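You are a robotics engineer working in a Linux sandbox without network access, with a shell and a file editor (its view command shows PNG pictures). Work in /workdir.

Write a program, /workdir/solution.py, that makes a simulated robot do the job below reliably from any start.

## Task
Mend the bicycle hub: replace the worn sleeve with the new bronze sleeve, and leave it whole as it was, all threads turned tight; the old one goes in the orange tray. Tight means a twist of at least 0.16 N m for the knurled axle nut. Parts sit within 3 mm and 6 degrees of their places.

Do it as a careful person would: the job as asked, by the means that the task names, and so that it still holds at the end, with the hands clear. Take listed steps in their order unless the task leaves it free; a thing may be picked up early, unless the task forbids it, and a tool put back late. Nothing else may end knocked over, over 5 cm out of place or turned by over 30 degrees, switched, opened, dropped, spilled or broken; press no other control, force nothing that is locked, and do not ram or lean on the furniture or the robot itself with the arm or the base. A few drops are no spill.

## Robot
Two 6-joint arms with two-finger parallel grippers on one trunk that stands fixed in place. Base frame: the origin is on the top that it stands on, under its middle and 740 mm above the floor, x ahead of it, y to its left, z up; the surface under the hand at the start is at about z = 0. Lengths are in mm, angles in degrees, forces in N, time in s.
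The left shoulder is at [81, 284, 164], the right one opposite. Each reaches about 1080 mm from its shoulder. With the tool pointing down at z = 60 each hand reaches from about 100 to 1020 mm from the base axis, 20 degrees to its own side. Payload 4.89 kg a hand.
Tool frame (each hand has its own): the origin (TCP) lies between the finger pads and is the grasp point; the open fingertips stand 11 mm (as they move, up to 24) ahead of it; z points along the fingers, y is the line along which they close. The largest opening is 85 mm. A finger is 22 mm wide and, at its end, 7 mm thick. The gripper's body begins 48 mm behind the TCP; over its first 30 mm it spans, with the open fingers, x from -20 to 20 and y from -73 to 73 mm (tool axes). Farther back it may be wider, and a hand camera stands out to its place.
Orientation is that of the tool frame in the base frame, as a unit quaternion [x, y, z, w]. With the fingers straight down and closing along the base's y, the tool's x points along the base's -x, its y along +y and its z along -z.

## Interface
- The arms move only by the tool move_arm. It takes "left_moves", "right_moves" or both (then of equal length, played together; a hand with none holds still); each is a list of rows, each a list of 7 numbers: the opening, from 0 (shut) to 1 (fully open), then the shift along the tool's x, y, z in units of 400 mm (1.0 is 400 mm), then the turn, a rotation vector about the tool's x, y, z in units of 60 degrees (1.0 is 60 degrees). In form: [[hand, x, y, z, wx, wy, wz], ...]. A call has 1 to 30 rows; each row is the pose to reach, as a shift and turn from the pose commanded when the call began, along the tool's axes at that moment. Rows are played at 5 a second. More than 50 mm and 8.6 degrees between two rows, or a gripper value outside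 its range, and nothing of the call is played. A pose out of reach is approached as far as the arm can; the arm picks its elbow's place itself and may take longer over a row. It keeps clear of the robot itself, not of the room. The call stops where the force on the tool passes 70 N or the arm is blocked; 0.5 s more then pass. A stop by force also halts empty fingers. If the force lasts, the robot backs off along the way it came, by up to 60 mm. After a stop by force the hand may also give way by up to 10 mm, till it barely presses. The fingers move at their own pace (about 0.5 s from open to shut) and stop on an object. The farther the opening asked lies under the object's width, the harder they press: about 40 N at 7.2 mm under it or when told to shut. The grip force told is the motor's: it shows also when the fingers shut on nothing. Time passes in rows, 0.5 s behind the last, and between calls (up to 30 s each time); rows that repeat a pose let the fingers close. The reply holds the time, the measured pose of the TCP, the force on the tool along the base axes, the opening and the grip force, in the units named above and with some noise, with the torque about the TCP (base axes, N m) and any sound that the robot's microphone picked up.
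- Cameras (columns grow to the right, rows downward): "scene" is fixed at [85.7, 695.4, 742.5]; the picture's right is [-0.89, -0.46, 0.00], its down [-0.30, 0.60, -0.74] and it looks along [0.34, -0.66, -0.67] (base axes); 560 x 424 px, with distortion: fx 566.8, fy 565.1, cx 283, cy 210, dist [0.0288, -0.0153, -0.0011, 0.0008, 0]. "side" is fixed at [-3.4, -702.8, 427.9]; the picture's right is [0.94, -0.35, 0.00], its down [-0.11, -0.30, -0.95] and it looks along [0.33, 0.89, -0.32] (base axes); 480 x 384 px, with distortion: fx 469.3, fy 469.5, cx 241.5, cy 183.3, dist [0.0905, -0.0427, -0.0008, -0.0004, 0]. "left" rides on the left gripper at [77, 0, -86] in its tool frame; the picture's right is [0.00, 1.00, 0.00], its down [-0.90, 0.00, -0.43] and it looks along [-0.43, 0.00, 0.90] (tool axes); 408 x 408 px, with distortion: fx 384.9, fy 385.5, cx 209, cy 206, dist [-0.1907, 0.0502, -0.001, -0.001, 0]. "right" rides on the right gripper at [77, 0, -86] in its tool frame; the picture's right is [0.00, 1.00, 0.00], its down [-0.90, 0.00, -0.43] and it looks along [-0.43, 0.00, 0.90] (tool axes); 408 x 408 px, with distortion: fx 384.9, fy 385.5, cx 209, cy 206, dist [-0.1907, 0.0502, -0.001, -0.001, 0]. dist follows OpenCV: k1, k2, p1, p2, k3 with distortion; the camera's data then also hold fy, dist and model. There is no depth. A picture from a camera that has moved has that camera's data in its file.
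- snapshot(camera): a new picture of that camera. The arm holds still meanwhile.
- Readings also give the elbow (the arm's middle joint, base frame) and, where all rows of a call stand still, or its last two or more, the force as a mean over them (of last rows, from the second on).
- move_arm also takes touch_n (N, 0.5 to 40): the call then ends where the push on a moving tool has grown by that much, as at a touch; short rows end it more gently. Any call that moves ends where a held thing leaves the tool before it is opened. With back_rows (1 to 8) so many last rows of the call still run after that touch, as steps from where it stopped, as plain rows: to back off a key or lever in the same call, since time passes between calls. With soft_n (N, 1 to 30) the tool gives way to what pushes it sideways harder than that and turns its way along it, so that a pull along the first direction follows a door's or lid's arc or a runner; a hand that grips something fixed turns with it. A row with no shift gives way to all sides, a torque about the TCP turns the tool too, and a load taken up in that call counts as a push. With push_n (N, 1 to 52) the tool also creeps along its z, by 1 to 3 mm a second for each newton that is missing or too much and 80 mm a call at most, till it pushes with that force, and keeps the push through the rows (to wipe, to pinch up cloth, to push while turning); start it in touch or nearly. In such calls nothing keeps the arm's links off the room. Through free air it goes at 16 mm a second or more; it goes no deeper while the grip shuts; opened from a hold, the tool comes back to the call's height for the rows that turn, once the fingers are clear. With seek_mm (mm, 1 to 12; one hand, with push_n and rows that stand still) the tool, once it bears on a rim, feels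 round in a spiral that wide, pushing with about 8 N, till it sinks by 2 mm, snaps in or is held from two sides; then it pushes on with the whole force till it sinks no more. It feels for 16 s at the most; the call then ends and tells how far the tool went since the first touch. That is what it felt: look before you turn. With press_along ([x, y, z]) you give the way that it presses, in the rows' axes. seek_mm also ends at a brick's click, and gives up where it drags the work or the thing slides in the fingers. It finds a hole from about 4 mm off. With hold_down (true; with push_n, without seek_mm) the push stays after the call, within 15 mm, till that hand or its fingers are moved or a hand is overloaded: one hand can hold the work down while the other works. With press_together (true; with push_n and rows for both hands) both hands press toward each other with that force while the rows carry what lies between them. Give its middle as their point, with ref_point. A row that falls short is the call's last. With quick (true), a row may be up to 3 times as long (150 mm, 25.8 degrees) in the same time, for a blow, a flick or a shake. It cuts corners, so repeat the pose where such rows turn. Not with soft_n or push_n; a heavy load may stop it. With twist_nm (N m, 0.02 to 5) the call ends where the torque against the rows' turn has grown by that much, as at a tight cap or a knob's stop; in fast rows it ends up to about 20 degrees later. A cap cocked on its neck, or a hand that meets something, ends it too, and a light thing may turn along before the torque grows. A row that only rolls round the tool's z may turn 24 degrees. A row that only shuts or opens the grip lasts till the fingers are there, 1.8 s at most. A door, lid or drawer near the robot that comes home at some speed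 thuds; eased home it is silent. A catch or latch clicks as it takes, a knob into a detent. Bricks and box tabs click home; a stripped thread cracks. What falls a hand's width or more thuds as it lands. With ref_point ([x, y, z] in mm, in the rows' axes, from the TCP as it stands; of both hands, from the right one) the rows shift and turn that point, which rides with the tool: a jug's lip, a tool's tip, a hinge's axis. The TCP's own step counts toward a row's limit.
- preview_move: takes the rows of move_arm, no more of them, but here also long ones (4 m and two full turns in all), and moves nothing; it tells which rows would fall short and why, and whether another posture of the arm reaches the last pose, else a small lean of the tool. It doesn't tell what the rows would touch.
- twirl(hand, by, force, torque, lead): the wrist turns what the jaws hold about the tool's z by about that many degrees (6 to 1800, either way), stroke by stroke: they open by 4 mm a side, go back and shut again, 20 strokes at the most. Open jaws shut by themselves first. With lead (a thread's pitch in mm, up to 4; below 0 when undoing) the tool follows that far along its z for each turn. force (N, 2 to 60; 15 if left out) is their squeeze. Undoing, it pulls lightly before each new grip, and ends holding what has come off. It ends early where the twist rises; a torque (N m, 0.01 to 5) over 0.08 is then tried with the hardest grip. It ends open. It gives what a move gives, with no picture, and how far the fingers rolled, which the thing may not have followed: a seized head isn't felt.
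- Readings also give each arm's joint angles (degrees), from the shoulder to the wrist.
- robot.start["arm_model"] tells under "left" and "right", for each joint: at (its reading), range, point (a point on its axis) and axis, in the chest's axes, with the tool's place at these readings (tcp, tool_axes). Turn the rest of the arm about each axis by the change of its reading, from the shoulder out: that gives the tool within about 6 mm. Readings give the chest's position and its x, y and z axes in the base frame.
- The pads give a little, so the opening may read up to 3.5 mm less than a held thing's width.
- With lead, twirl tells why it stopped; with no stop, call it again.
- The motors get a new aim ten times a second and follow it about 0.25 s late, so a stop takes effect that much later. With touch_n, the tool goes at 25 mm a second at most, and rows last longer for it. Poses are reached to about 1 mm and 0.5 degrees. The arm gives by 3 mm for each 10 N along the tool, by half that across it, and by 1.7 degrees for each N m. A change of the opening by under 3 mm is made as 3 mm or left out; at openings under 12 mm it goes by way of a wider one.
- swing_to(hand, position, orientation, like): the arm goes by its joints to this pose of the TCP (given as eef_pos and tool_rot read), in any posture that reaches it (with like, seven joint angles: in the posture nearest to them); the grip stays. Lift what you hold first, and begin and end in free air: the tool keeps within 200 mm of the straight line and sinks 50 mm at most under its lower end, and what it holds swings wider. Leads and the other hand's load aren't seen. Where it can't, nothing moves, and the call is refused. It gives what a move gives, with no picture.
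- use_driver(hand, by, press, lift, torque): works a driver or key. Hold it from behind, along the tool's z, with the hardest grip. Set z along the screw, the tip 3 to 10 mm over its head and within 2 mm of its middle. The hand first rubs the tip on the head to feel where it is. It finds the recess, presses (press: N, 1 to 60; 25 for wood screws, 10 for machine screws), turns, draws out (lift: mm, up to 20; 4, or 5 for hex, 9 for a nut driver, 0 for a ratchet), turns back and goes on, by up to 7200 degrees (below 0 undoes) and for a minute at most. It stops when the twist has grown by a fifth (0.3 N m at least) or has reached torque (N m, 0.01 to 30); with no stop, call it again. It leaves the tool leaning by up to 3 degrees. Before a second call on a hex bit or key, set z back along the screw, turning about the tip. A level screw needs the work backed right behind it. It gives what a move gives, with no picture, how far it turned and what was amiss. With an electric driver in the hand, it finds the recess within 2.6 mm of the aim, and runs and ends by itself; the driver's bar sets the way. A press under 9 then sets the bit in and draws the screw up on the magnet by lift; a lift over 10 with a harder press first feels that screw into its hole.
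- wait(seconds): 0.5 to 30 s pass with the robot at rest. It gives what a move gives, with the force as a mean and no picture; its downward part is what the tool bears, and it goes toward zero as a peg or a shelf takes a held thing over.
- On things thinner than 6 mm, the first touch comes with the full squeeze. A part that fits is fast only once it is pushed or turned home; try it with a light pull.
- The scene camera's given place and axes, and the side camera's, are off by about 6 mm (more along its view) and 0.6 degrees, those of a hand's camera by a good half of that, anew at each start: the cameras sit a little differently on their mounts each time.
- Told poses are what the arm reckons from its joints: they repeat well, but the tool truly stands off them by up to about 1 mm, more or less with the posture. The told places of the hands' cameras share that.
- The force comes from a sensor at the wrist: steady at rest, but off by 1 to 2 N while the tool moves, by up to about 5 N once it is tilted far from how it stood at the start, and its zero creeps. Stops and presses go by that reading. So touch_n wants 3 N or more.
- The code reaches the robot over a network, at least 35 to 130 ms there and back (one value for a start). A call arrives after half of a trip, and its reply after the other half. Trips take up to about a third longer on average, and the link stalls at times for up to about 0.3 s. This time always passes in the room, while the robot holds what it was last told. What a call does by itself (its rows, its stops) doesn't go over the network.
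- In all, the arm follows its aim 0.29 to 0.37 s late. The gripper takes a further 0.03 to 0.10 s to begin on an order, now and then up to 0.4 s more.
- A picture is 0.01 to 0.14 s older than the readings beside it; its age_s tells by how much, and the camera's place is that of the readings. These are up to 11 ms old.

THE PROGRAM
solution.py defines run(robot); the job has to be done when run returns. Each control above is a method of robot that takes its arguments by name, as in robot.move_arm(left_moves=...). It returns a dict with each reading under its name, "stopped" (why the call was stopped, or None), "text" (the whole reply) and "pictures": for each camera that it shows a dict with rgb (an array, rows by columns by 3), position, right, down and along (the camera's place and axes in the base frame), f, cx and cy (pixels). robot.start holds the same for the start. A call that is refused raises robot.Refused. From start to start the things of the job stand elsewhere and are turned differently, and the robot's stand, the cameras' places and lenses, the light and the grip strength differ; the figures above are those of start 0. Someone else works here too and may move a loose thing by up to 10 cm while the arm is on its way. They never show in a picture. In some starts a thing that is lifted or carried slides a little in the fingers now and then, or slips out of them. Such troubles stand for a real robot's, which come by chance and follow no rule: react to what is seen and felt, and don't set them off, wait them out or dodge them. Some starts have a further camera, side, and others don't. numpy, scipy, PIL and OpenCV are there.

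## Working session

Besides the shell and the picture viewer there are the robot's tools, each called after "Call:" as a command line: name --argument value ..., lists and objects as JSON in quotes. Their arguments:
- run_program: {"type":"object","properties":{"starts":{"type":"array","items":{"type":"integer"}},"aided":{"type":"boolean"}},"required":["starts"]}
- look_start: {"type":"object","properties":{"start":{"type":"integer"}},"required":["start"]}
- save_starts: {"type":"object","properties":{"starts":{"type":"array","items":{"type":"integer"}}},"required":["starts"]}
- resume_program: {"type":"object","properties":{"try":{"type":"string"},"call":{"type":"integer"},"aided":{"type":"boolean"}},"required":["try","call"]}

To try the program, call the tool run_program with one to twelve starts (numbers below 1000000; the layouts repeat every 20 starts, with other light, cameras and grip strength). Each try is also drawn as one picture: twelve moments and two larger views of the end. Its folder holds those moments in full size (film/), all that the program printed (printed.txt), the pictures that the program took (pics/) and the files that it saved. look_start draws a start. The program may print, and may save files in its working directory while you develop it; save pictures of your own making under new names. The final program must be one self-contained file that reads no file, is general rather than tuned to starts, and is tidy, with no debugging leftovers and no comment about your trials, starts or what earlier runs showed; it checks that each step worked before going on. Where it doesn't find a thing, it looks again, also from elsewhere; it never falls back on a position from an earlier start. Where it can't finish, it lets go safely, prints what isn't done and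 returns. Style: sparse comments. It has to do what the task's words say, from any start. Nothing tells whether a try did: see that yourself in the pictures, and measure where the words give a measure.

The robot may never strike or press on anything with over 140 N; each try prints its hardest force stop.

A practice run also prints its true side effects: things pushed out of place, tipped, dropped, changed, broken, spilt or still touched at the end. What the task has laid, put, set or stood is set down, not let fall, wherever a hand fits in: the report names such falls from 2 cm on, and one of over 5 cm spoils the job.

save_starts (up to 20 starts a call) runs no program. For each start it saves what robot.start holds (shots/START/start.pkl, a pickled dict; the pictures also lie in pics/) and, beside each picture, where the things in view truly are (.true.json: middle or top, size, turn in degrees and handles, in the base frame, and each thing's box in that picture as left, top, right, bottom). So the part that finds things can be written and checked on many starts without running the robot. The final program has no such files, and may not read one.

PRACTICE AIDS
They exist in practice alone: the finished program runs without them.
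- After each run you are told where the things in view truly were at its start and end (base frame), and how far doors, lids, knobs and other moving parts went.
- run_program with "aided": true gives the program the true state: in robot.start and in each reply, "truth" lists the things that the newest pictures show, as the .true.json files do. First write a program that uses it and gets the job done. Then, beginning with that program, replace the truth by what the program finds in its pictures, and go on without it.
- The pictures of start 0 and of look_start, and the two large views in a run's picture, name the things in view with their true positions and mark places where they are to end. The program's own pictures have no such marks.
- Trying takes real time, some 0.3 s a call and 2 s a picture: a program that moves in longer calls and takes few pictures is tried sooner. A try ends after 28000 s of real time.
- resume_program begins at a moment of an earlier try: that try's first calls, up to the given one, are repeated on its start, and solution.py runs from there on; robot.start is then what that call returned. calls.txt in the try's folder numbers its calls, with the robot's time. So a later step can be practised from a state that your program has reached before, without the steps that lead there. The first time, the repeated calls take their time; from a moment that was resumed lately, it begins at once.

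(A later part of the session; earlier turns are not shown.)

```bash
cd /workdir && ls && wc -l src/* && cat src/a_head.py src/b_arm.py
```

```text
__pycache__
base.py
build.sh
dv.py
ed.py
exp1.py
exp2.py
exp3.py
exp4.py
exp5.py
exp6.py
exp7.py
lg.sh
mont.py
pics
runs
shots
show.py
sk.sh
solution.py
src
start0
tmp
   77 src/a_head.py
  115 src/b_arm.py
  117 src/c_shape.py
  172 src/d_view.py
  111 src/e_find.py
  218 src/f_bench.py
  784 src/g_job.py
    2 src/k_const.py
  146 src/z_dev.py
 1742 total
"""Replace the worn sleeve of a bicycle hub, working with the left arm and its hand camera."""
from collections import namedtuple
from functools import lru_cache

import cv2
import numpy as np
from scipy.ndimage import maximum_filter1d
from scipy.optimize import least_squares
from scipy.spatial.transform import Rotation as Rot

norm = np.linalg.norm
X, Y, Z = np.eye(3)
DOWN = Rot.from_quat([0, 1, 0, 0])
CAMERA_AT = np.array([77.0, 0.0, -86.0])
CAMERA_ALONG = np.array([-0.432, 0.0, 0.902])
WRIST = 242.0
WRIST_OFFSET = 134.0
AXLE_TOP = 149.0
PITCH = 1.5
TIGHT = 0.24
FULLY_TIGHT = 0.36
EDGE_FLOOR = 0.012


class GiveUp(Exception):
    pass


class Slipped(Exception):
    pass


class Blocked(Exception):
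    pass


def unit(v):
    return np.asarray(v, float) / max(norm(v), 1e-15)


def at(xy, z):
    return np.array([xy[0], xy[1], z], float)


def turn(vector):
    return Rot.from_rotvec(vector, degrees=True)


def wrap(angle):
    return (angle + 180.0) % 360.0 - 180.0


def heading(angle):
    return np.array([np.cos(np.radians(angle)), np.sin(np.radians(angle)), 0.0])


def bearing(v):
    return np.degrees(np.arctan2(v[1], v[0]))


def angle_between(a, b):
    return np.degrees(np.arctan2(norm(np.cross(a, b)), np.dot(a, b)))


def swing(a, b):
    """Rotation vector of the shortest turn from direction a to direction b."""
    return unit(np.cross(a, b)) * angle_between(a, b)


def orient(yaw, lean=(0, 0, 0)):
    return turn(lean) * turn(Z * yaw) * DOWN


def yaw_and_lean(rot):
    lean = swing(-Z, rot.apply(Z))
    return (turn(-lean) * rot * DOWN.inv()).as_rotvec(degrees=True)[2], lean


class Arm:
    """One arm, moved in base coordinates. pos and rot are commanded; tcp and tool are measured."""

    def __init__(self, robot, side):
        self.robot, self.side = robot, side
        self.base = at(robot.start['arm_model'][side]['point'][0], 0)
        self.opening = 85.0
        self.read(robot.start)
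        self.pos, self.rot = self.tcp, self.tool

    def read(self, reply):
        self.tcp = np.array(reply[self.side + '_eef_pos'], float)
        self.tool = Rot.from_quat(reply[self.side + '_tool_rot'])
        self.force = np.array(reply[self.side + '_force'], float)
        self.twist = reply[self.side + '_ft_torque'][2]
        self.width = reply[self.side + '_gripper_width']
        self.wrist = reply[self.side + '_joint angles'][-1]
        self.stopped = reply['stopped']

    def rows(self, steps):
        rows = [[self.opening / 85, *(shift / 400), *(spin / 60)] for shift, spin in steps]
        return {self.side + '_moves': np.array(rows).tolist()}

    def steps(self, poses):
        back = self.rot.inv()
        return [(back.apply(p - self.pos), (back * r).as_rotvec(degrees=True)) for p, r in poses]

    def play(self, steps, **options):
        """Play (shift, turn) steps in tool axes; False if the call was stopped or fell short."""
        self.read(self.robot.move_arm(**self.rows(steps), **options))
        shift, spin = steps[-1]
        if self.stopped:
            fine = [(np.zeros(3), np.zeros(3))] + steps
            fine = np.array([np.concatenate(step) for step in fine])
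            fine = np.concatenate([np.linspace(a, b, 40) for a, b in zip(fine, fine[1:])])
            miss = norm(self.pos + self.rot.apply(fine[:, :3]) - self.tcp, axis=1)
            miss += np.degrees((self.tool.inv() * self.rot * turn(fine[:, 3:])).magnitude())
            shift, spin = np.split(fine[miss.argmin()], 2)
        self.pos, self.rot = self.pos + self.rot.apply(shift), self.rot * turn(spin)
        astray = norm(self.pos - self.tcp) > 2.5 + 0.35 * norm(self.force)
        if astray or 'push_n' in options:
            self.pos = self.tcp
        if np.degrees((self.tool.inv() * self.rot).magnitude()) > 3:
            self.rot, astray = self.tool, True
        return not (self.stopped or astray)

    def follow(self, poses, **options):
        return all(self.play(self.steps(poses[i:i + 20]), **options) for i in range(0, len(poses), 20))

    def line(self, pos, step=30.0, hold=0, **options):
        count = max(1, int(np.ceil(norm(pos - self.pos) / step)))
        points = [*np.linspace(self.pos, pos, count + 1)[1:]] + [pos] * hold
        return self.follow([(p, self.rot) for p in points], **options)

    def jaws(self, opening):
        self.opening = min(opening, 85.0)
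        return self.line(self.pos)

    def roll(self, angle, lead=0.0, **options):
        """Turn about the tool's own axis, advancing by lead for each turn."""
        angles = np.linspace(0, angle, int(abs(angle) / 23.5) + 2)[1:]
        return self.play([(Z * lead * a / 360, Z * a) for a in angles], **options)

    def revolve(self, centre, angle, lead, **options):
        """Turn clockwise about the upright line through centre, sinking by lead for each turn."""
        angles = np.linspace(0, angle, int(abs(angle) / 8.5) + 2)[1:]
        out = self.pos - centre
        return self.follow([(centre + turn(-Z * a).apply(out) - Z * lead * a / 360, turn(-Z * a) * self.rot)
                            for a in angles], **options)

    def plane(self, pos, rot):
        """Heading of the vertical plane in which the arm stands for a tool pose."""
        wrist = (pos - rot.apply(Z) * WRIST - self.base)[:2]
        offset = np.degrees(np.arcsin(min(1.0, WRIST_OFFSET / norm(wrist))))
        return bearing(wrist) + offset * np.sign(self.base[1])

    def wrist_joints(self, pos, rot):
        """Points along the wrist for a tool pose, and the angle of its last joint."""
        across = heading(self.plane(pos, rot) + 90)
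        link = unit(np.cross(across, rot.apply(Z)))
        centre = pos - rot.apply(Z) * WRIST
        points = [centre + link * a + across * b for a, b in ((0, 0), (50, 0), (100, 0), (100, 65), (100, 130))]
        return np.array(points), bearing(rot.inv().apply(link))

    def suits(self, pos, rot):
        """A quick guess at whether a pose is comfortably in reach, and not behind the trunk."""
        points, roll = self.wrist_joints(pos, rot)
        near, far = norm((points[2] - self.base)[:2]), norm(points[-1] - self.base - Z * 163)
        behind = any(bearing(out) < -100 and norm(out[:2]) > 300 for out in (pos - self.base, points[0] - self.base))
        return abs(roll) < 160 and near > 175 and far < 800 and not behind

    def arc(self, start, end, step=35.0):
        """Poses on a way that bends round the arm's own base and keeps the wrist roll in range."""
        ends = []
        for pos, rot in (start, end):
            out = pos - self.base
            plane, (yaw, lean) = self.plane(pos, rot), yaw_and_lean(rot)
            ends.append([norm(out[:2]), bearing(out), pos[2], plane + wrap(yaw - plane), *lean])
        span = np.diff(ends, axis=0)[0]
        length = norm([span[0], np.radians(span[1]) * max(ends[0][0], ends[1][0]), span[2]])
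        count = int(max(length / step, (abs(span[3]) + norm(span[4:])) / 8.3)) + 1
        return [(self.base + heading(e[1]) * e[0] + Z * e[2], orient(e[3], e[4:]))
                for e in np.linspace(*ends, count + 1)[1:]]

    def reaches(self, stops, poses=()):
        """Ask the robot whether it can go in arcs from stop to stop, and then straight through the poses."""
        way = []
        for start, end in zip([(self.pos, self.rot), *stops], stops):
            way += self.arc(start, end)[::-5][::-1]
        try:
            return 'short' not in self.robot.preview_move(**self.rows(self.steps([*way, *poses])))['text']
        except self.robot.Refused:
            return False
```

```bash
cd /workdir && cat src/c_shape.py src/d_view.py
```

```text
def frame(axis):
    return turn(swing(Z, axis) if axis[2] > -0.9999 else X * 180).as_matrix()


def ring(radius, z, spacing):
    a = np.linspace(0, 2 * np.pi, int(2 * np.pi * radius / spacing) + 4, endpoint=False)
    return np.c_[radius * np.cos(a), radius * np.sin(a), np.full(len(a), z)]


def lattice(low, high, spacing):
    sides = [np.linspace(a, b, int(np.ceil(abs(b - a) / spacing)) + 1) for a, b in zip(low, high)]
    return np.stack(np.meshgrid(*sides), axis=-1).reshape(-1, 3)


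class Shape:
    """A turned part: bands of (bottom, top, outer radius, bore radius) and marks of (height, radius).

    Its own axes have their origin at half its height. Teeth stand out from the widest band.
    """

    def __init__(self, bands, marks=(), teeth=0.0):
        bands = np.array(bands, float)
        self.height = bands[:, 1].max()
        self.bands = bands - [self.height / 2, self.height / 2, 0, 0]
        self.solid = self.bands.copy()
        self.solid[bands[:, 2].argmax(), 2] += teeth
        self.radius = self.solid[:, 2].max()
        self.skin = np.concatenate([ring(r, z, 8) for low, high, r, _ in self.solid
                                    for z in np.linspace(low, high, int((high - low) / 12) + 2)])
        self.rims = [(z - self.height / 2, r, 1, -1) for z, r in marks]
        for band in self.bands:
            for end, face in ((0, -1), (1, 1)):
                shared = self.bands[self.bands[:, 1 - end] == band[end], 2:]
                for r, limit in ((band[2], -0.5 if band[1] - band[0] < 3.5 else -1), (band[3], 0)):
                    if r > 0 and r not in shared:
                        self.rims.append((band[end], r, face, limit))

    @staticmethod
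    def gap(points, bands):
        """Distance from the bands, below 0 inside them."""
        r, z = norm(points[..., :2], axis=-1)[..., None], points[..., 2:]
        low, high, outer, bore = bands.T
        up, out = np.maximum(low - z, z - high), np.maximum(r - outer, bore - r)
        return np.where((up > 0) & (out > 0), np.sqrt(up * up + out * out), np.maximum(up, out)).min(axis=-1)

    def distance(self, points, centre, axis):
        return self.gap((points - centre) @ frame(axis), self.solid)

    def placed(self, centre, axis, scale=1.0):
        return centre + scale * self.skin @ frame(axis).T

    def solids(self, centre, axis, grown=0.0):
        return [centre + np.concatenate([ring(r + grown, z, 4) for z in (low - grown, high + grown)]) @ frame(axis).T
                for low, high, r, _ in self.solid]

    def rest_height(self, axis):
        """How far the centre stands above the lowest point."""
        return (self.solid[:, 2:3] * norm(axis[:2]) - self.solid[:, :2] * axis[2]).max()

    def outline(self, eye, spacing):
        """Points and tangents of the edges that are seen from eye."""
        points = [ring(r, z, spacing) for z, r, face, limit in self.rims if face * unit(eye - Z * z)[2] >= limit]
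        tangents = [np.cross(Z, p) / norm(p[0, :2]) for p in points]
        for low, high, r, _ in self.bands:
            if norm(eye[:2]) > r + 1 and high - low > 3.5:
                z = np.arange(low + spacing / 2, high, spacing)
                for side in (1, -1):
                    edge = heading(bearing(eye) + side * np.degrees(np.arccos(r / norm(eye[:2]))))
                    points.append(edge * r + np.outer(z, Z))
                    tangents.append(np.tile(Z, (len(z), 1)))
        points, tangents = np.concatenate(points), np.concatenate(tangents)
        rays = (eye - points) / norm(eye - points, axis=1)[:, None]
        way = points[:, None] + rays[:, None] * np.arange(0.9, self.height + self.radius, 2.0)[:, None]
        seen = self.gap(way, self.bands).min(axis=1) > -0.15
        return points[seen], tangents[seen]


class Part:
    """A loose part. seat: height of its foot on the hub. width, above: its grip along the axis, with the
    TCP that far above its foot. waist: (height, half length, diameter) of the band for other grips.
    sure: the share of its edges that a picture has to confirm."""

    def __init__(self, name, shape, seat, width, above, waist, sure, two_way=False, hues=None):
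        self.name, self.shape, self.width, self.sure, self.two_way, self.hues = name, shape, width, sure, two_way, hues
        self.home = seat + shape.height / 2
        self.above = above - shape.height / 2
        self.waist = (waist[0] - shape.height / 2, *waist[1:])
        self.centre, self.axis = None, Z

    @property
    def tilt(self):
        return angle_between(self.axis, Z)


def make_parts():
    nut = Shape([(0, 4, 10.4, 5.1), (4, 15, 13.45, 5.1)])
    sprocket = Shape([(0, 4.5, 16.9, 5.3), (4.5, 7.5, 30.4, 5.3), (7.5, 20, 14.5, 5.3)], teeth=3.6)
    bearing = Shape([(0, 12, 15.5, 5.5)], [(z, r) for z in (0, 12) for r in (8.6, 13.1)])
    shell = Shape([(0, 6.3, 22.7, 20.4), (6.3, 9.2, 27.9, 20.4), (9.2, 53.4, 22.3, 20.4), (53.4, 56.3, 27.9, 5.4),
                   (56.3, 65, 21.3, 5.4), (65, 68, 21.3, 17.5)])
    sleeve = Shape([(0, 36, 16.55, 8.7)], [(z, 16.55) for z in (9, 18, 27)])
    return (Part('axle nut', nut, 140, 27, 26, (9.5, 5.5, 27), 0.5),
            Part('sprocket', sprocket, 119, 29, 32.5, (6, 1.5, 67), 0.19),
            Part('bearing', bearing, 107, 31, 28.5, (6, 6, 31), 0.55, two_way=True),
            Part('hub shell', shell, 42, 42, 80.5, (31.3, 22, 44), 0.26),
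            Part('worn sleeve', sleeve, 54, 33, 49.5, (18, 18, 33), 0.5, two_way=True, hues=(8, 29)),
            Part('bronze sleeve', sleeve, 54, 33, 49.5, (18, 18, 33), 0.5, two_way=True, hues=(29, 62)))


STACK = Shape([(0, 3, 27.9, 0), (3, 47.6, 22.2, 0), (47.6, 50.6, 27.9, 0), (50.6, 74, 21, 0), (74, 77, 30.3, 0),
               (77, 89.5, 14.6, 0), (94.5, 105.5, 13.45, 5.1)])
STACK_MIDDLE = 155 - STACK.height / 2
HOLDER_POST = Shape([(0, 10, 22.5, 0), (10, 20, 17.5, 0), (20, 26, 8.5, 0), (26, AXLE_TOP - 32, 5, 0)])
POST_MIDDLE = AXLE_TOP - HOLDER_POST.height / 2
ARM_BASE = Shape([(0, 230, 80, 0)])


def is_green(hsv):
    return (hsv[..., 0] > 66) & (hsv[..., 0] < 175) & (hsv[..., 1] > 0.07)


def is_red(hsv, limit=13):
    return (wrap(hsv[..., 0]) > -15) & (wrap(hsv[..., 0]) < limit) & (hsv[..., 1] > 0.25)


def is_orange(hsv):
    return (hsv[..., 0] > 12.5) & (hsv[..., 0] < 30) & (hsv[..., 1] > 0.45) & (hsv[..., 2] > 0.3)


def disc(radius):
    return cv2.getStructuringElement(cv2.MORPH_ELLIPSE, (int(radius) * 2 + 1,) * 2)


def outlines(mask):
    return cv2.findContours(np.uint8(mask), cv2.RETR_EXTERNAL, cv2.CHAIN_APPROX_SIMPLE)[0]


class View:
    """A picture without its lens distortion, with its edge strength for each edge direction."""
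    BINS = 12

    def __init__(self, picture, error, tool, tcp, width, holding):
        rgb, self.f = picture['rgb'], picture['f']
        self.centre = np.array(rgb.shape[1::-1]) * 0.56
        self.size = tuple(int(v) for v in self.centre * 2)
        lens = np.array([[self.f, 0, picture['cx']], [0, picture.get('fy', self.f), picture['cy']], [0, 0, 1]])
        flat = np.array([[self.f, 0, self.centre[0]], [0, self.f, self.centre[1]], [0, 0, 1]])
        dist = np.array(picture.get('dist', [0] * 5), float)
        maps = cv2.initUndistortRectifyMap(lens, dist, None, flat, self.size, cv2.CV_32FC1)
        self.rgb = cv2.remap(rgb, *maps, cv2.INTER_CUBIC, borderMode=cv2.BORDER_REPLICATE)
        self.valid = cv2.erode(cv2.remap(np.ones(rgb.shape[:2], np.uint8), *maps, cv2.INTER_NEAREST),
                               np.ones((5, 5)), borderValue=0)
        axes = np.array([picture[key] for key in ('right', 'down', 'along')], float).T
        self.told = np.array(picture['position'], float), Rot.from_matrix(axes).as_matrix()
        self.correct(error)
        self.valid[self.cover(tcp + tool.apply(corners) for corners in finger_boxes(width, holding))] = 0
        tone = cv2.GaussianBlur(np.log(self.rgb.astype(np.float32) + 25), (0, 0), 0.8)
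        self.gx, self.gy = (cv2.Sobel(tone, cv2.CV_32F, *d, scale=1 / 8) for d in ((1, 0), (0, 1)))
        self.hsv = cv2.cvtColor(cv2.GaussianBlur(self.rgb, (0, 0), 1).astype(np.float32) / 255, cv2.COLOR_RGB2HSV)
        tint, green = tone[..., ::2] - tone[..., 1:2], is_green(self.hsv) & (self.valid > 0)
        table = np.median(tint[green], axis=0) if green.mean() > 0.03 else np.array([-0.13, -0.18])
        self.foreign = norm(cv2.GaussianBlur(tint, (0, 0), 0.7) - table, axis=2) > 0.55 * norm(table)
        self.stray = self.bare = self.empty = np.zeros_like(green)
        self.maps = {}

    def pose(self, error):
        eye, axes = self.told
        return eye + axes @ error[:3], axes @ turn(error[3:]).as_matrix()

    def correct(self, error):
        self.eye, self.axes = self.pose(error)

    def project(self, points, pose=None):
        eye, axes = pose or (self.eye, self.axes)
        local = (points - eye) @ axes
        return local[..., :2] / np.maximum(local[..., 2:], 5) * self.f + self.centre

    def on_plane(self, pixels, z):
        rays = np.insert((np.asarray(pixels) - self.centre) / self.f, 2, 1, axis=-1) @ self.axes.T
        return self.eye + rays * (z - self.eye[2]) / np.minimum(rays[..., 2:], -1e-3)

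    def scale(self, point):
        return self.f / max((point - self.eye) @ self.axes[:, 2], 20)

    def lookup(self, image, points):
        u, v = np.moveaxis(np.clip(np.round(self.project(points)), 0, np.subtract(self.size, 1)).astype(int), -1, 0)
        return image[v, u]

    def cover(self, solids):
        """The pixels on which convex solids, each given by its corners, are seen."""
        mask = np.zeros(self.size[::-1], np.uint8)
        for corners in solids:
            if ((corners - self.eye) @ self.axes[:, 2]).max() > 5:
                cv2.fillConvexPoly(mask, cv2.convexHull(np.int32(self.project(corners).round())), 1)
        return mask > 0

    def shows(self, points):
        return self.lookup(self.valid, points) > 0

    def evidence(self, slack):
        """Per edge direction and pixel: up to about 1 for an edge within slack pixels, below 0 for none."""
        if slack not in self.maps:
            layers = []
            for angle in np.arange(self.BINS) * np.pi / self.BINS:
                c, s = np.float32([np.cos(angle), np.sin(angle)])
                edge = np.abs(self.gx * c + self.gy * s) - np.abs(self.gy * c - self.gx * s)
                edge = np.maximum(edge.max(axis=2), 0)
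                edge = edge / (cv2.dilate(edge, np.ones((3, 3))) + EDGE_FLOOR)
                edge = cv2.dilate(edge, disc(slack))
                layers.append((edge * 1.7 - 0.55) * self.valid)
            self.maps[slack] = np.array(layers, np.float32)
        return self.maps[slack]

    def edges(self, shape, centre, axis, spacing):
        """The shape's visible edge points (from its centre), their normals in the picture, their lengths."""
        axes = frame(axis)
        points, tangents = shape.outline((self.eye - centre) @ axes, spacing)
        points = points @ axes.T
        along = self.project(centre + points + tangents @ axes.T * 0.5) - self.project(centre + points)
        length = norm(along, axis=1) + 1e-6
        return points, along[:, ::-1] * [1, -1] / length[:, None], length * 2 * spacing / self.scale(centre)

    def match(self, points, normals, reach):
        """The strongest edge across each point within reach pixels: its place and a weight."""
        pixels = self.project(points)
        steps = np.arange(-reach - 0.5, reach + 0.75, 0.25)
        u, v = np.float32(np.moveaxis(pixels[:, None] + normals[:, None] * steps[:, None], -1, 0))
        gx, gy = (cv2.remap(g, u, v, cv2.INTER_CUBIC) for g in (self.gx, self.gy))
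        nx, ny = normals.T[:, :, None, None]
        edge = norm(gx * nx + gy * ny, axis=2) - 0.5 * norm(gy * nx - gx * ny, axis=2)
        peak = (edge[:, 1:-1] >= edge[:, :-2]) & (edge[:, 1:-1] >= edge[:, 2:])
        edge = np.maximum(edge[:, 1:-1], 0) * peak
        edge = edge / (edge + 3 * EDGE_FLOOR) * np.exp(-0.5 * (steps[1:-1] / reach) ** 2)
        return pixels + normals * steps[1:-1][edge.argmax(axis=1), None], edge.max(axis=1) * self.shows(points)


def finger_boxes(width, holding):
    """Corners of boxes that cover what the fingers hide, in tool axes."""
    tip, inner = fingertip(width), max(width / 2 - (0 if holding else 2), 0)
    boxes = [(12, inner, inner + 10, tip - 40, tip + 1.5), (12, inner + 5, inner + 18, tip - 45, tip - 4),
             (17, min(inner, 24), inner + 30, -55, tip - 38)]
    return [np.array([(x, side * y, z) for x in (half, 6 if holding else -half) for y in (near, far)
                      for z in (back, front)]) for half, near, far, back, front in boxes for side in (1, -1)]


def fingertip(width):
    return 24 - 57 + np.sqrt(57 ** 2 - (max(width - 12, 0) / 2) ** 2)


def scores(shape, views, centres, axis, slack):
    """Length (mm) of the shape's edges that the views confirm, less those they deny, for each centre."""
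    middle, total = centres.mean(axis=0), np.zeros(len(centres))
    for view in views:
        pixels = int(round(slack * view.scale(middle)))
        points, normals, length = view.edges(shape, middle, axis, max(1.5, 2 * slack))
        layer = np.round(np.arctan2(normals[:, 1], normals[:, 0]) / np.pi * View.BINS).astype(int) % View.BINS
        local = np.float32((centres - view.eye) @ view.axes).T[:, :, None] + np.float32(points @ view.axes).T[:, None]
        zoom = view.f / np.maximum(local[2], 5)
        u, v = (np.clip(local[k] * zoom + np.float32(view.centre[k] + 0.5), 0, view.size[k] - 1).astype(np.int32)
                for k in (0, 1))
        total += view.evidence(pixels)[layer, v, u] @ length
    return total / len(views)


def align(shape, views, place, spread, reaches=(3, 2, 1.5)):
    """Fit the parameters of place(x) -> (centre, axis, camera error or None) to the edges in the views."""
    x = np.zeros(len(spread))
    for reach in reaches:
        centre, axis, error = place(x)
        pairs = []
        for view in views:
            if error is not None:
                view.correct(error)
            points, normals, length = view.edges(shape, centre, axis, 1.5)
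            if len(points):
                pixels, weight = view.match(centre + points, normals, reach)
                pairs.append((view, points, pixels, normals * (weight * np.sqrt(length / 1.5))[:, None]))

        def misfit(y, first=axis):
            centre, axis, error = place(y)
            spin = turn(swing(first, axis))
            return np.concatenate([y / spread] + [
                ((view.project(centre + spin.apply(points), None if error is None else view.pose(error))
                  - pixels) * normals).sum(axis=1) for view, points, pixels, normals in pairs])

        x = least_squares(misfit, x, x_scale=spread, loss='soft_l1', f_scale=0.4, max_nfev=12).x
    return x
```

```bash
cd /workdir && cat src/e_find.py
```

```text
Sighting = namedtuple('Sighting', 'score quality centre axis')
NOTHING = Sighting(0, 0, np.zeros(3), Z)


def sighting(shape, views, centre, axis):
    """quality is the score's share of the edge length; edges that are out of sight count for nothing."""
    score = scores(shape, views, centre[None], axis, 0.3)[0]
    length = np.mean([view.edges(shape, centre, axis, 1.5)[2].sum() for view in views])
    return Sighting(score, score / length, centre, axis)


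def best_places(shape, views, centres, axis, slack, tile=80.0):
    """The best of the centres in each tile of space."""
    tiles = np.unique(np.floor((centres - centres.min(axis=0)) / tile), axis=0, return_inverse=True)[1].ravel()
    for k in range(tiles.max() + 1):
        group = centres[tiles == k]
        score = scores(shape, views, group, axis, slack)
        yield Sighting(score.max(), 0, group[score.argmax()], axis)


def strongest(found):
    return max(found, key=lambda seen: seen.score, default=NOTHING)


def leaders(found, count, apart=6.0, turned=25.0):
    kept = []
    for one in sorted(found, key=lambda s: -s.score):
        if all(norm(one.centre - s.centre) > apart or angle_between(one.axis, s.axis) > turned for s in kept):
            kept.append(one)
        if len(kept) == count:
            break
    return kept


def polish(shape, views, centre, axis, reach, resting):
    """Fit a pose closely. A resting part keeps its height and its tilt."""
    around = np.array([reach, reach, 0 if resting else reach])
    if resting:
        axes = [axis] if abs(axis[2]) > 0.99 else [turn(Z * a).apply(axis) for a in (-6, 0, 6)]
    else:
        axes = [axis] + [frame(axis) @ unit(Z + heading(a) * 0.16) for a in range(0, 360, 60)]
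    centres = lattice(centre - around, centre + around, 1.0 if resting else 1.5)
    _, _, centre, axis = strongest(s for a in axes for s in best_places(shape, views, centres, a, 0.7))
    if resting:
        def place(x):
            return centre + at(x, 0), turn(Z * x[2]).apply(axis), None
        x = align(shape, views, place, np.array([2.0, 2, 5]))
    else:
        def place(x):
            return centre + x[:3], frame(axis) @ turn(at(x[3:], 0)).apply(Z), None
        x = align(shape, views, place, np.array([3.0, 3, 3, 8, 8]), (4, 3, 2, 1.5))
    return sighting(shape, views, *place(x)[:2])


def fit_hub(views, guess):
    """The foot of the hub's axis and the camera's mounting error that together explain the views."""
    middle, ends = guess + Z * STACK_MIDDLE, np.outer([-50, 50], Z)
    places = lattice(middle - [22, 22, 0], middle + [22, 22, 0], 1.0)
    found = max(([strongest(best_places(STACK, [view], places + Z * lift, Z, 0.7)) for view in views]
                 for lift in range(-21, 22, 3)), key=lambda level: sum(seen.score for seen in level))
    pixels = [view.project(seen.centre + ends) for view, seen in zip(views, found)]
    spread = np.array([10, 10, 3, 3, 6, 0.35, 0.35, 0.35])

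    def misfit(x):
        misses = [view.project(middle + at(x, 0) + ends, view.pose(x[2:])) for view in views] - np.array(pixels)
        return np.append(x / spread, misses)

    rough = least_squares(misfit, np.zeros(8), loss='soft_l1').x
    fit = rough + align(STACK, views, lambda x: (middle + at(rough + x, 0), Z, (rough + x)[2:]), spread)
    return guess + at(fit, 0), fit[2:]


def resting_axes(part, step):
    axes = [Z] if part.two_way else [Z, -Z]
    if part.shape.radius < 2 * part.shape.height * 0.8 or part.two_way:
        axes += [heading(a) for a in range(0, 180 if part.two_way else 360, step)]
    return axes


def any_axes(part):
    k = np.arange(110) + 0.5
    z, a = 1 - k / 55, np.radians(137.5 * k)
    axes = np.c_[np.sqrt(1 - z * z) * np.cos(a), np.sqrt(1 - z * z) * np.sin(a), z]
    return axes[z > 0] if part.two_way else axes


def misfit_area(shape, views, seen):
    """Bare ground inside a sighting's silhouette and stray pixels just outside it, as a share of the silhouette."""
    wrong = area = 0
    for view in views:
        inside, border, around = (view.cover(shape.solids(seen.centre, seen.axis, grown)) for grown in (0, 1.5, 6))
        wrong += (inside & view.bare).sum() + (around & ~border & view.stray).sum()
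        area += (inside & (view.valid > 0)).sum()
    return wrong / max(area, 1)


def occupied(views, points):
    return ~np.any([view.lookup(view.empty, points) for view in views], axis=0)


def has_colour(part, views, seen):
    """Views along the axis are left out, because an end face may glare."""
    views = [view for view in views if 18 < angle_between(view.eye - seen.centre, seen.axis) < 162]
    if part.hues is None or not views:
        return True
    points = part.shape.placed(seen.centre, seen.axis, 0.8)
    hue, saturation, _ = np.concatenate([view.lookup(view.hsv, points[view.shows(points)]) for view in views]).T
    hue = hue[saturation > 0.36]
    return len(hue) > 0.3 * len(saturation) and part.hues[0] < np.median(hue) < part.hues[1]
```

```bash
cd /workdir && cat src/f_bench.py
```

```text
Box = namedtuple('Box', 'centre yaw half')
TRUNK = [Box(np.array([-27, 0, 53]), 0, (100, 42, 53)), Box(np.array([-70, 0, 425]), 0, (90, 20, 325))]


def box_distance(points, box):
    beyond = np.abs((points - box.centre) @ turn(Z * box.yaw).as_matrix()) - box.half
    return norm(np.maximum(beyond, 0), axis=-1) + np.minimum(beyond.max(axis=-1), 0)


def box_corners(box, grown=0.0):
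    return box.centre + turn(Z * box.yaw).apply(lattice(-np.ones(3), np.ones(3), 2) * np.add(box.half, grown))


def rectangle(points):
    """Centre, heading of the short side, and (short, long) size of the rectangle round some points."""
    centre, size, yaw = cv2.minAreaRect(np.float32(points[:, :2]))
    return at(centre, 0), yaw + 90 * (size[0] > size[1]), np.sort(size)


class Bench:
    """What stands on the table, as far as it has been seen."""
    CELL = 4.0
    CELLS = np.stack(np.meshgrid(np.arange(-200, 900, CELL), np.arange(-700, 900, CELL), [0.0], indexing='ij'),
                     axis=-1)[:, :, 0]

    def __init__(self, parts, bases):
        self.parts, self.bases = parts, bases
        self.seen = np.zeros(self.CELLS.shape[:2], bool)
        self.green = self.seen.copy()
        self.hub = self.tray = self.leaflet = None
        self.holder, self.avoided = [], []

    def note_table(self, view):
        shown = view.shows(self.CELLS) & (norm(self.CELLS - view.eye, axis=-1) < 1.5 * view.eye[2])
        self.seen |= shown
        self.green |= shown & is_green(view.lookup(view.hsv, self.CELLS))

    def cell_values(self, image, points):
        index = np.round((points[:, :2] - self.CELLS[0, 0, :2]) / self.CELL).astype(int)
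        return image[tuple(np.clip(index, 0, np.subtract(image.shape, 1)).T)]

    def on_table(self, points):
        solid = cv2.morphologyEx(np.uint8(self.green), cv2.MORPH_OPEN, np.ones((9, 9)))
        inside = cv2.fillConvexPoly(np.zeros_like(solid), cv2.convexHull(cv2.findNonZero(solid)), 1)
        return self.cell_values(cv2.erode(inside, disc(12 / self.CELL)), points) > 0

    def hub_guesses(self, views):
        found = []
        for view in views:
            red = np.uint8(view.shows(self.CELLS) & is_red(view.lookup(view.hsv, self.CELLS)))
            red = cv2.blur(np.float32(red), (25, 25)) > 0.1
            centres = self.CELLS[red & view.shows(self.CELLS + Z * 155)] + Z * STACK_MIDDLE
            if len(centres):
                found += [polish(STACK, [view], s.centre, Z, 4, True)
                          for s in leaders(best_places(STACK, [view], centres, Z, 2.0, 50), 2)]
        return [at(s.centre, 0) for s in leaders(found, 3, apart=30) if s.quality > 0.2]

    def note_holder(self, views):
        cells = lattice(self.hub + [-100, -100, 10], self.hub + [100, 100, 10], 2)
        red = sum(view.shows(cells) & is_red(view.lookup(view.hsv, cells)) for view in views) > 1
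        green = sum(view.shows(cells) & is_green(view.lookup(view.hsv, cells)) for view in views) > 0
        plate = cells[red & ~green & (norm(cells - self.hub, axis=1) < 82)]
        yaw = (rectangle(plate)[1] + 90) % 180 - 90 if len(plate) > 200 else 0.0
        pieces = [((0, 0, 0), (45, 64, 10)), ((0, 0, 21), (22, 24, 11)), ((45, 0, 38), (25, 9, 5))]
        pieces += [((x, y, 13), (7, 7, 3)) for x in (-33, 33) for y in (-52, 52)]
        self.holder = [Box(self.hub + turn(Z * yaw).apply(centre), yaw, half) for centre, half in pieces]

    def note_tray(self, views, tolerance=30):
        """Update the tray's place from the view that shows it best; False if none shows it whole."""
        found = []
        for view in views:
            orange = np.uint8(is_orange(view.hsv) & (view.valid > 0))
            for outline in outlines(orange):
                middle = view.on_plane(outline[:, 0].mean(axis=0), 28)
                scale = view.scale(middle)
                if cv2.contourArea(outline) < 6000 * scale ** 2:
                    continue
                blob = cv2.drawContours(np.zeros_like(orange), [outline], -1, 1, -1)
                pixels = cv2.findNonZero(cv2.morphologyEx(blob, cv2.MORPH_OPEN, disc(22 * scale)))
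                if pixels is not None:
                    centre, yaw, size = rectangle(view.on_plane(pixels[:, 0], 28))
                    miss = np.abs(size - [110, 130]).sum() + angle_between(view.eye - centre, Z) / 4
                    found.append((miss, Box(centre + Z * 15, yaw, (57, 67, 15))))
        miss, tray = min(found, key=lambda item: item[0], default=(np.inf, None))
        if miss < tolerance:
            self.tray = tray
        return miss < tolerance

    def note_leaflet(self):
        """Fit the line of the leaflet's foot to the near edge of what hides the table beyond the hub."""
        self.leaflet = None
        hidden = self.seen & ~self.green & (self.distance(self.CELLS + Z * 2) > 10)
        hidden = cv2.morphologyEx(np.uint8(hidden), cv2.MORPH_OPEN, np.ones((3, 21))) > 0
        front = np.zeros_like(hidden)
        front[2:] = hidden[2:] & ~hidden[1:-1] & self.green[:-2]
        ahead = self.CELLS - self.hub
        points = self.CELLS[front & (ahead[..., 0] > 50) & (np.abs(ahead[..., 1]) < 430)]
        lines = []
        for yaw in np.arange(-40, 40.1, 1.0):
            depths = points @ heading(yaw)
            lines += [((np.abs(depths - d) < 4).sum(), yaw, d) for d in np.unique(np.round(depths / 2) * 2)]
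        if not lines:
            return False
        _, yaw, depth = max(lines)
        along = np.sort(points[np.abs(points @ heading(yaw) - depth) < 5] @ heading(yaw + 90))
        along = max(np.split(along, np.nonzero(np.diff(along) > 120)[0] + 1), key=len)
        low, high = min(along[0], along[-1] - 425), max(along[-1], along[0] + 425)
        foot = heading(yaw) * (depth - 10) + heading(yaw + 90) * (low + high) / 2
        self.leaflet = Box(foot + heading(yaw) * 100 + Z * 135, yaw, (100, (high - low) / 2 + 4, 135))
        return along[-1] - along[0] > 300

    def in_tray(self, point):
        return box_distance(at(point, 15), self.tray) < -12 and point[2] < 35

    def floor(self, points):
        """Height of the flat surface under each point."""
        flat = points * [1, 1, 0]
        height = 10.0 * (box_distance(flat + Z * 5, self.holder[0]) < 0)
        return height + 4.0 * (box_distance(flat + Z * 15, self.tray) < -4)

    def on_axle(self, part):
        return part.centre is not None and norm((part.centre - self.hub)[:2]) < 5 and part.tilt < 10

    def loose_distance(self, points, skip=()):
        return np.min([np.full(points.shape[:-1], np.inf)] + [
            part.shape.distance(points, part.centre, part.axis)
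            for part in self.parts if part.centre is not None and part not in skip], axis=0)

    def hub_distance(self, points):
        """Distance from the holder and from what sits on it."""
        skip = [part for part in self.parts if not self.on_axle(part)]
        gaps = [box_distance(points, box) for box in self.holder] + [self.loose_distance(points, skip)]
        return np.min(gaps + [HOLDER_POST.distance(points, self.hub + Z * POST_MIDDLE, Z)], axis=0)

    def leaflet_distance(self, points):
        """Distance from the leaning leaflet, and from the wall behind the farthest thing seen on the table."""
        if self.leaflet is None:
            return np.full(points.shape[:-1], np.inf)
        depth = (points - self.leaflet.centre) @ heading(self.leaflet.yaw) + self.leaflet.half[0]
        wall = max(self.CELLS[self.green.any(axis=1), 0, 0].max(), self.leaflet.centre[0] + 130)
        leaflet = np.maximum(box_distance(points, self.leaflet), 0.45 * points[..., 2] - 0.89 * depth)
        return np.minimum(leaflet, wall - points[..., 0])

    def distance(self, points, skip=()):
        """Distance of points from everything but the table top and the parts to skip."""
        gaps = [self.loose_distance(points, skip), self.leaflet_distance(points)]
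        gaps += [box_distance(points, box) for box in TRUNK + self.holder + self.avoided]
        gaps += [ARM_BASE.distance(points, at(base, ARM_BASE.height / 2), Z) for base in self.bases]
        if self.hub is not None:
            gaps.append(HOLDER_POST.distance(points, self.hub + Z * POST_MIDDLE, Z))
        if self.tray is not None:
            hollow = Box(self.tray.centre + Z * 89, self.tray.yaw, (45, 55, 100))
            gaps.append(np.maximum(box_distance(points, self.tray), -box_distance(points, hollow)))
        return np.min(gaps, axis=0)

    def sort_pixels(self, view, sought, trusted):
        """Mark in the view what is bare table, plate or tray, and what no fixture or trusted part explains."""
        solids = [box_corners(box, 3) for box in TRUNK + self.holder[2:]]
        solids += HOLDER_POST.solids(self.hub + Z * POST_MIDDLE, Z, 2)
        for base in self.bases:
            solids += ARM_BASE.solids(at(base, ARM_BASE.height / 2), Z)
        for part in trusted:
            solids += part.shape.solids(part.centre, part.axis, 2)
        if self.leaflet:
            corners = box_corners(self.leaflet)
            solids.append(corners + np.outer(corners[:, 2] * 0.45, heading(self.leaflet.yaw)))
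        unexplained = (view.valid > 0) & ~view.cover(solids)
        painted = view.cover(box_corners(box, 6) for box in self.holder + [self.tray]) & is_red(view.hsv, 30)
        if sought.hues and sought.hues[0] < 20:
            unexplained &= ~painted
        scale, bare = view.f / view.eye[2], painted | ~view.foreign
        stray = cv2.morphologyEx(np.uint8(unexplained & ~bare), cv2.MORPH_OPEN, disc(2 * scale))
        view.stray = cv2.drawContours(stray, outlines(stray), -1, 1, -1) > 0
        view.bare = unexplained & bare & ~view.stray
        view.empty = cv2.erode(np.uint8(view.bare), disc(9 * scale)) > 0

    def strays(self, view, smallest, largest):
        """Where the unexplained things of about these lengths stand on the table."""
        for outline in outlines(view.stray):
            middle, _, size = rectangle(view.on_plane(outline[:, 0], 15))
            if size[0] > 7 and smallest < size[1] < largest and self.on_table(middle[None])[0]:
                yield at(middle, 15)

    def free_spots(self, part):
        """Places on the table to set a part down, the best first."""
        spots = lattice((90, self.hub[1] - 360, 0), self.hub + [320, 360, 0], 16)
        bare = cv2.distanceTransform(np.uint8(cv2.morphologyEx(np.uint8(self.green), cv2.MORPH_CLOSE,
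                                                               np.ones((15, 15)))), cv2.DIST_L2, 5) * self.CELL
        room = np.minimum(self.distance(spots + Z * 5, [part]), self.cell_values(bare, spots)) - part.shape.radius
        room = np.minimum(room, norm(spots - self.bases[0], axis=1) - 235)
        room = np.minimum(room, box_distance(spots, TRUNK[0]) - 70)
        order = np.argsort(norm(spots - self.hub, axis=1) - 7 * np.minimum(room, 50))
        chosen = []
        for spot in spots[order][room[order] > 15]:
            if all(norm(spot - other) > 45 for other in chosen):
                chosen.append(spot)
        return chosen[:12]


@lru_cache
def hand_model(width):
    """Spheres (x, y, z, radius) that stand for the gripper and its camera, in tool axes."""
    tip, y = fingertip(width), width / 2
    finger = np.concatenate([lattice((-11, y, tip - 37), (11, y, tip), 3.2),
                             lattice((-11, y + 7, tip - 37), (11, y + 7, tip), 8),
                             lattice((-9, y + 15, tip - 30), (9, y + 15, tip - 6), 9)])
    spheres = [np.insert(finger, 3, 0, axis=1)]
    for share in np.linspace(0, 1, 4):
        outer = (1 - share) * (y + 17) + share * 64
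        z = (1 - share) * (tip - 38) - share * 58
        spheres.append(np.insert(lattice((-11, y * (1 - share) + 14, z), (11, outer, z), 12), 3, 9, axis=1))
    spheres.append(np.insert(lattice((-10, 0, -74), (10, 62, -60), 16), 3, 12, axis=1))
    spheres = np.concatenate(spheres)
    body = [(0, 0, -100, 44), (0, 0, -130, 44), (-42, 0, -105, 24), (50, 0, -105, 16), (83, 0, -99, 27),
            (0, 0, -170, 46), (0, 0, -205, 50)]
    return np.concatenate([spheres, spheres * [1, -1, 1, 1], body])
```

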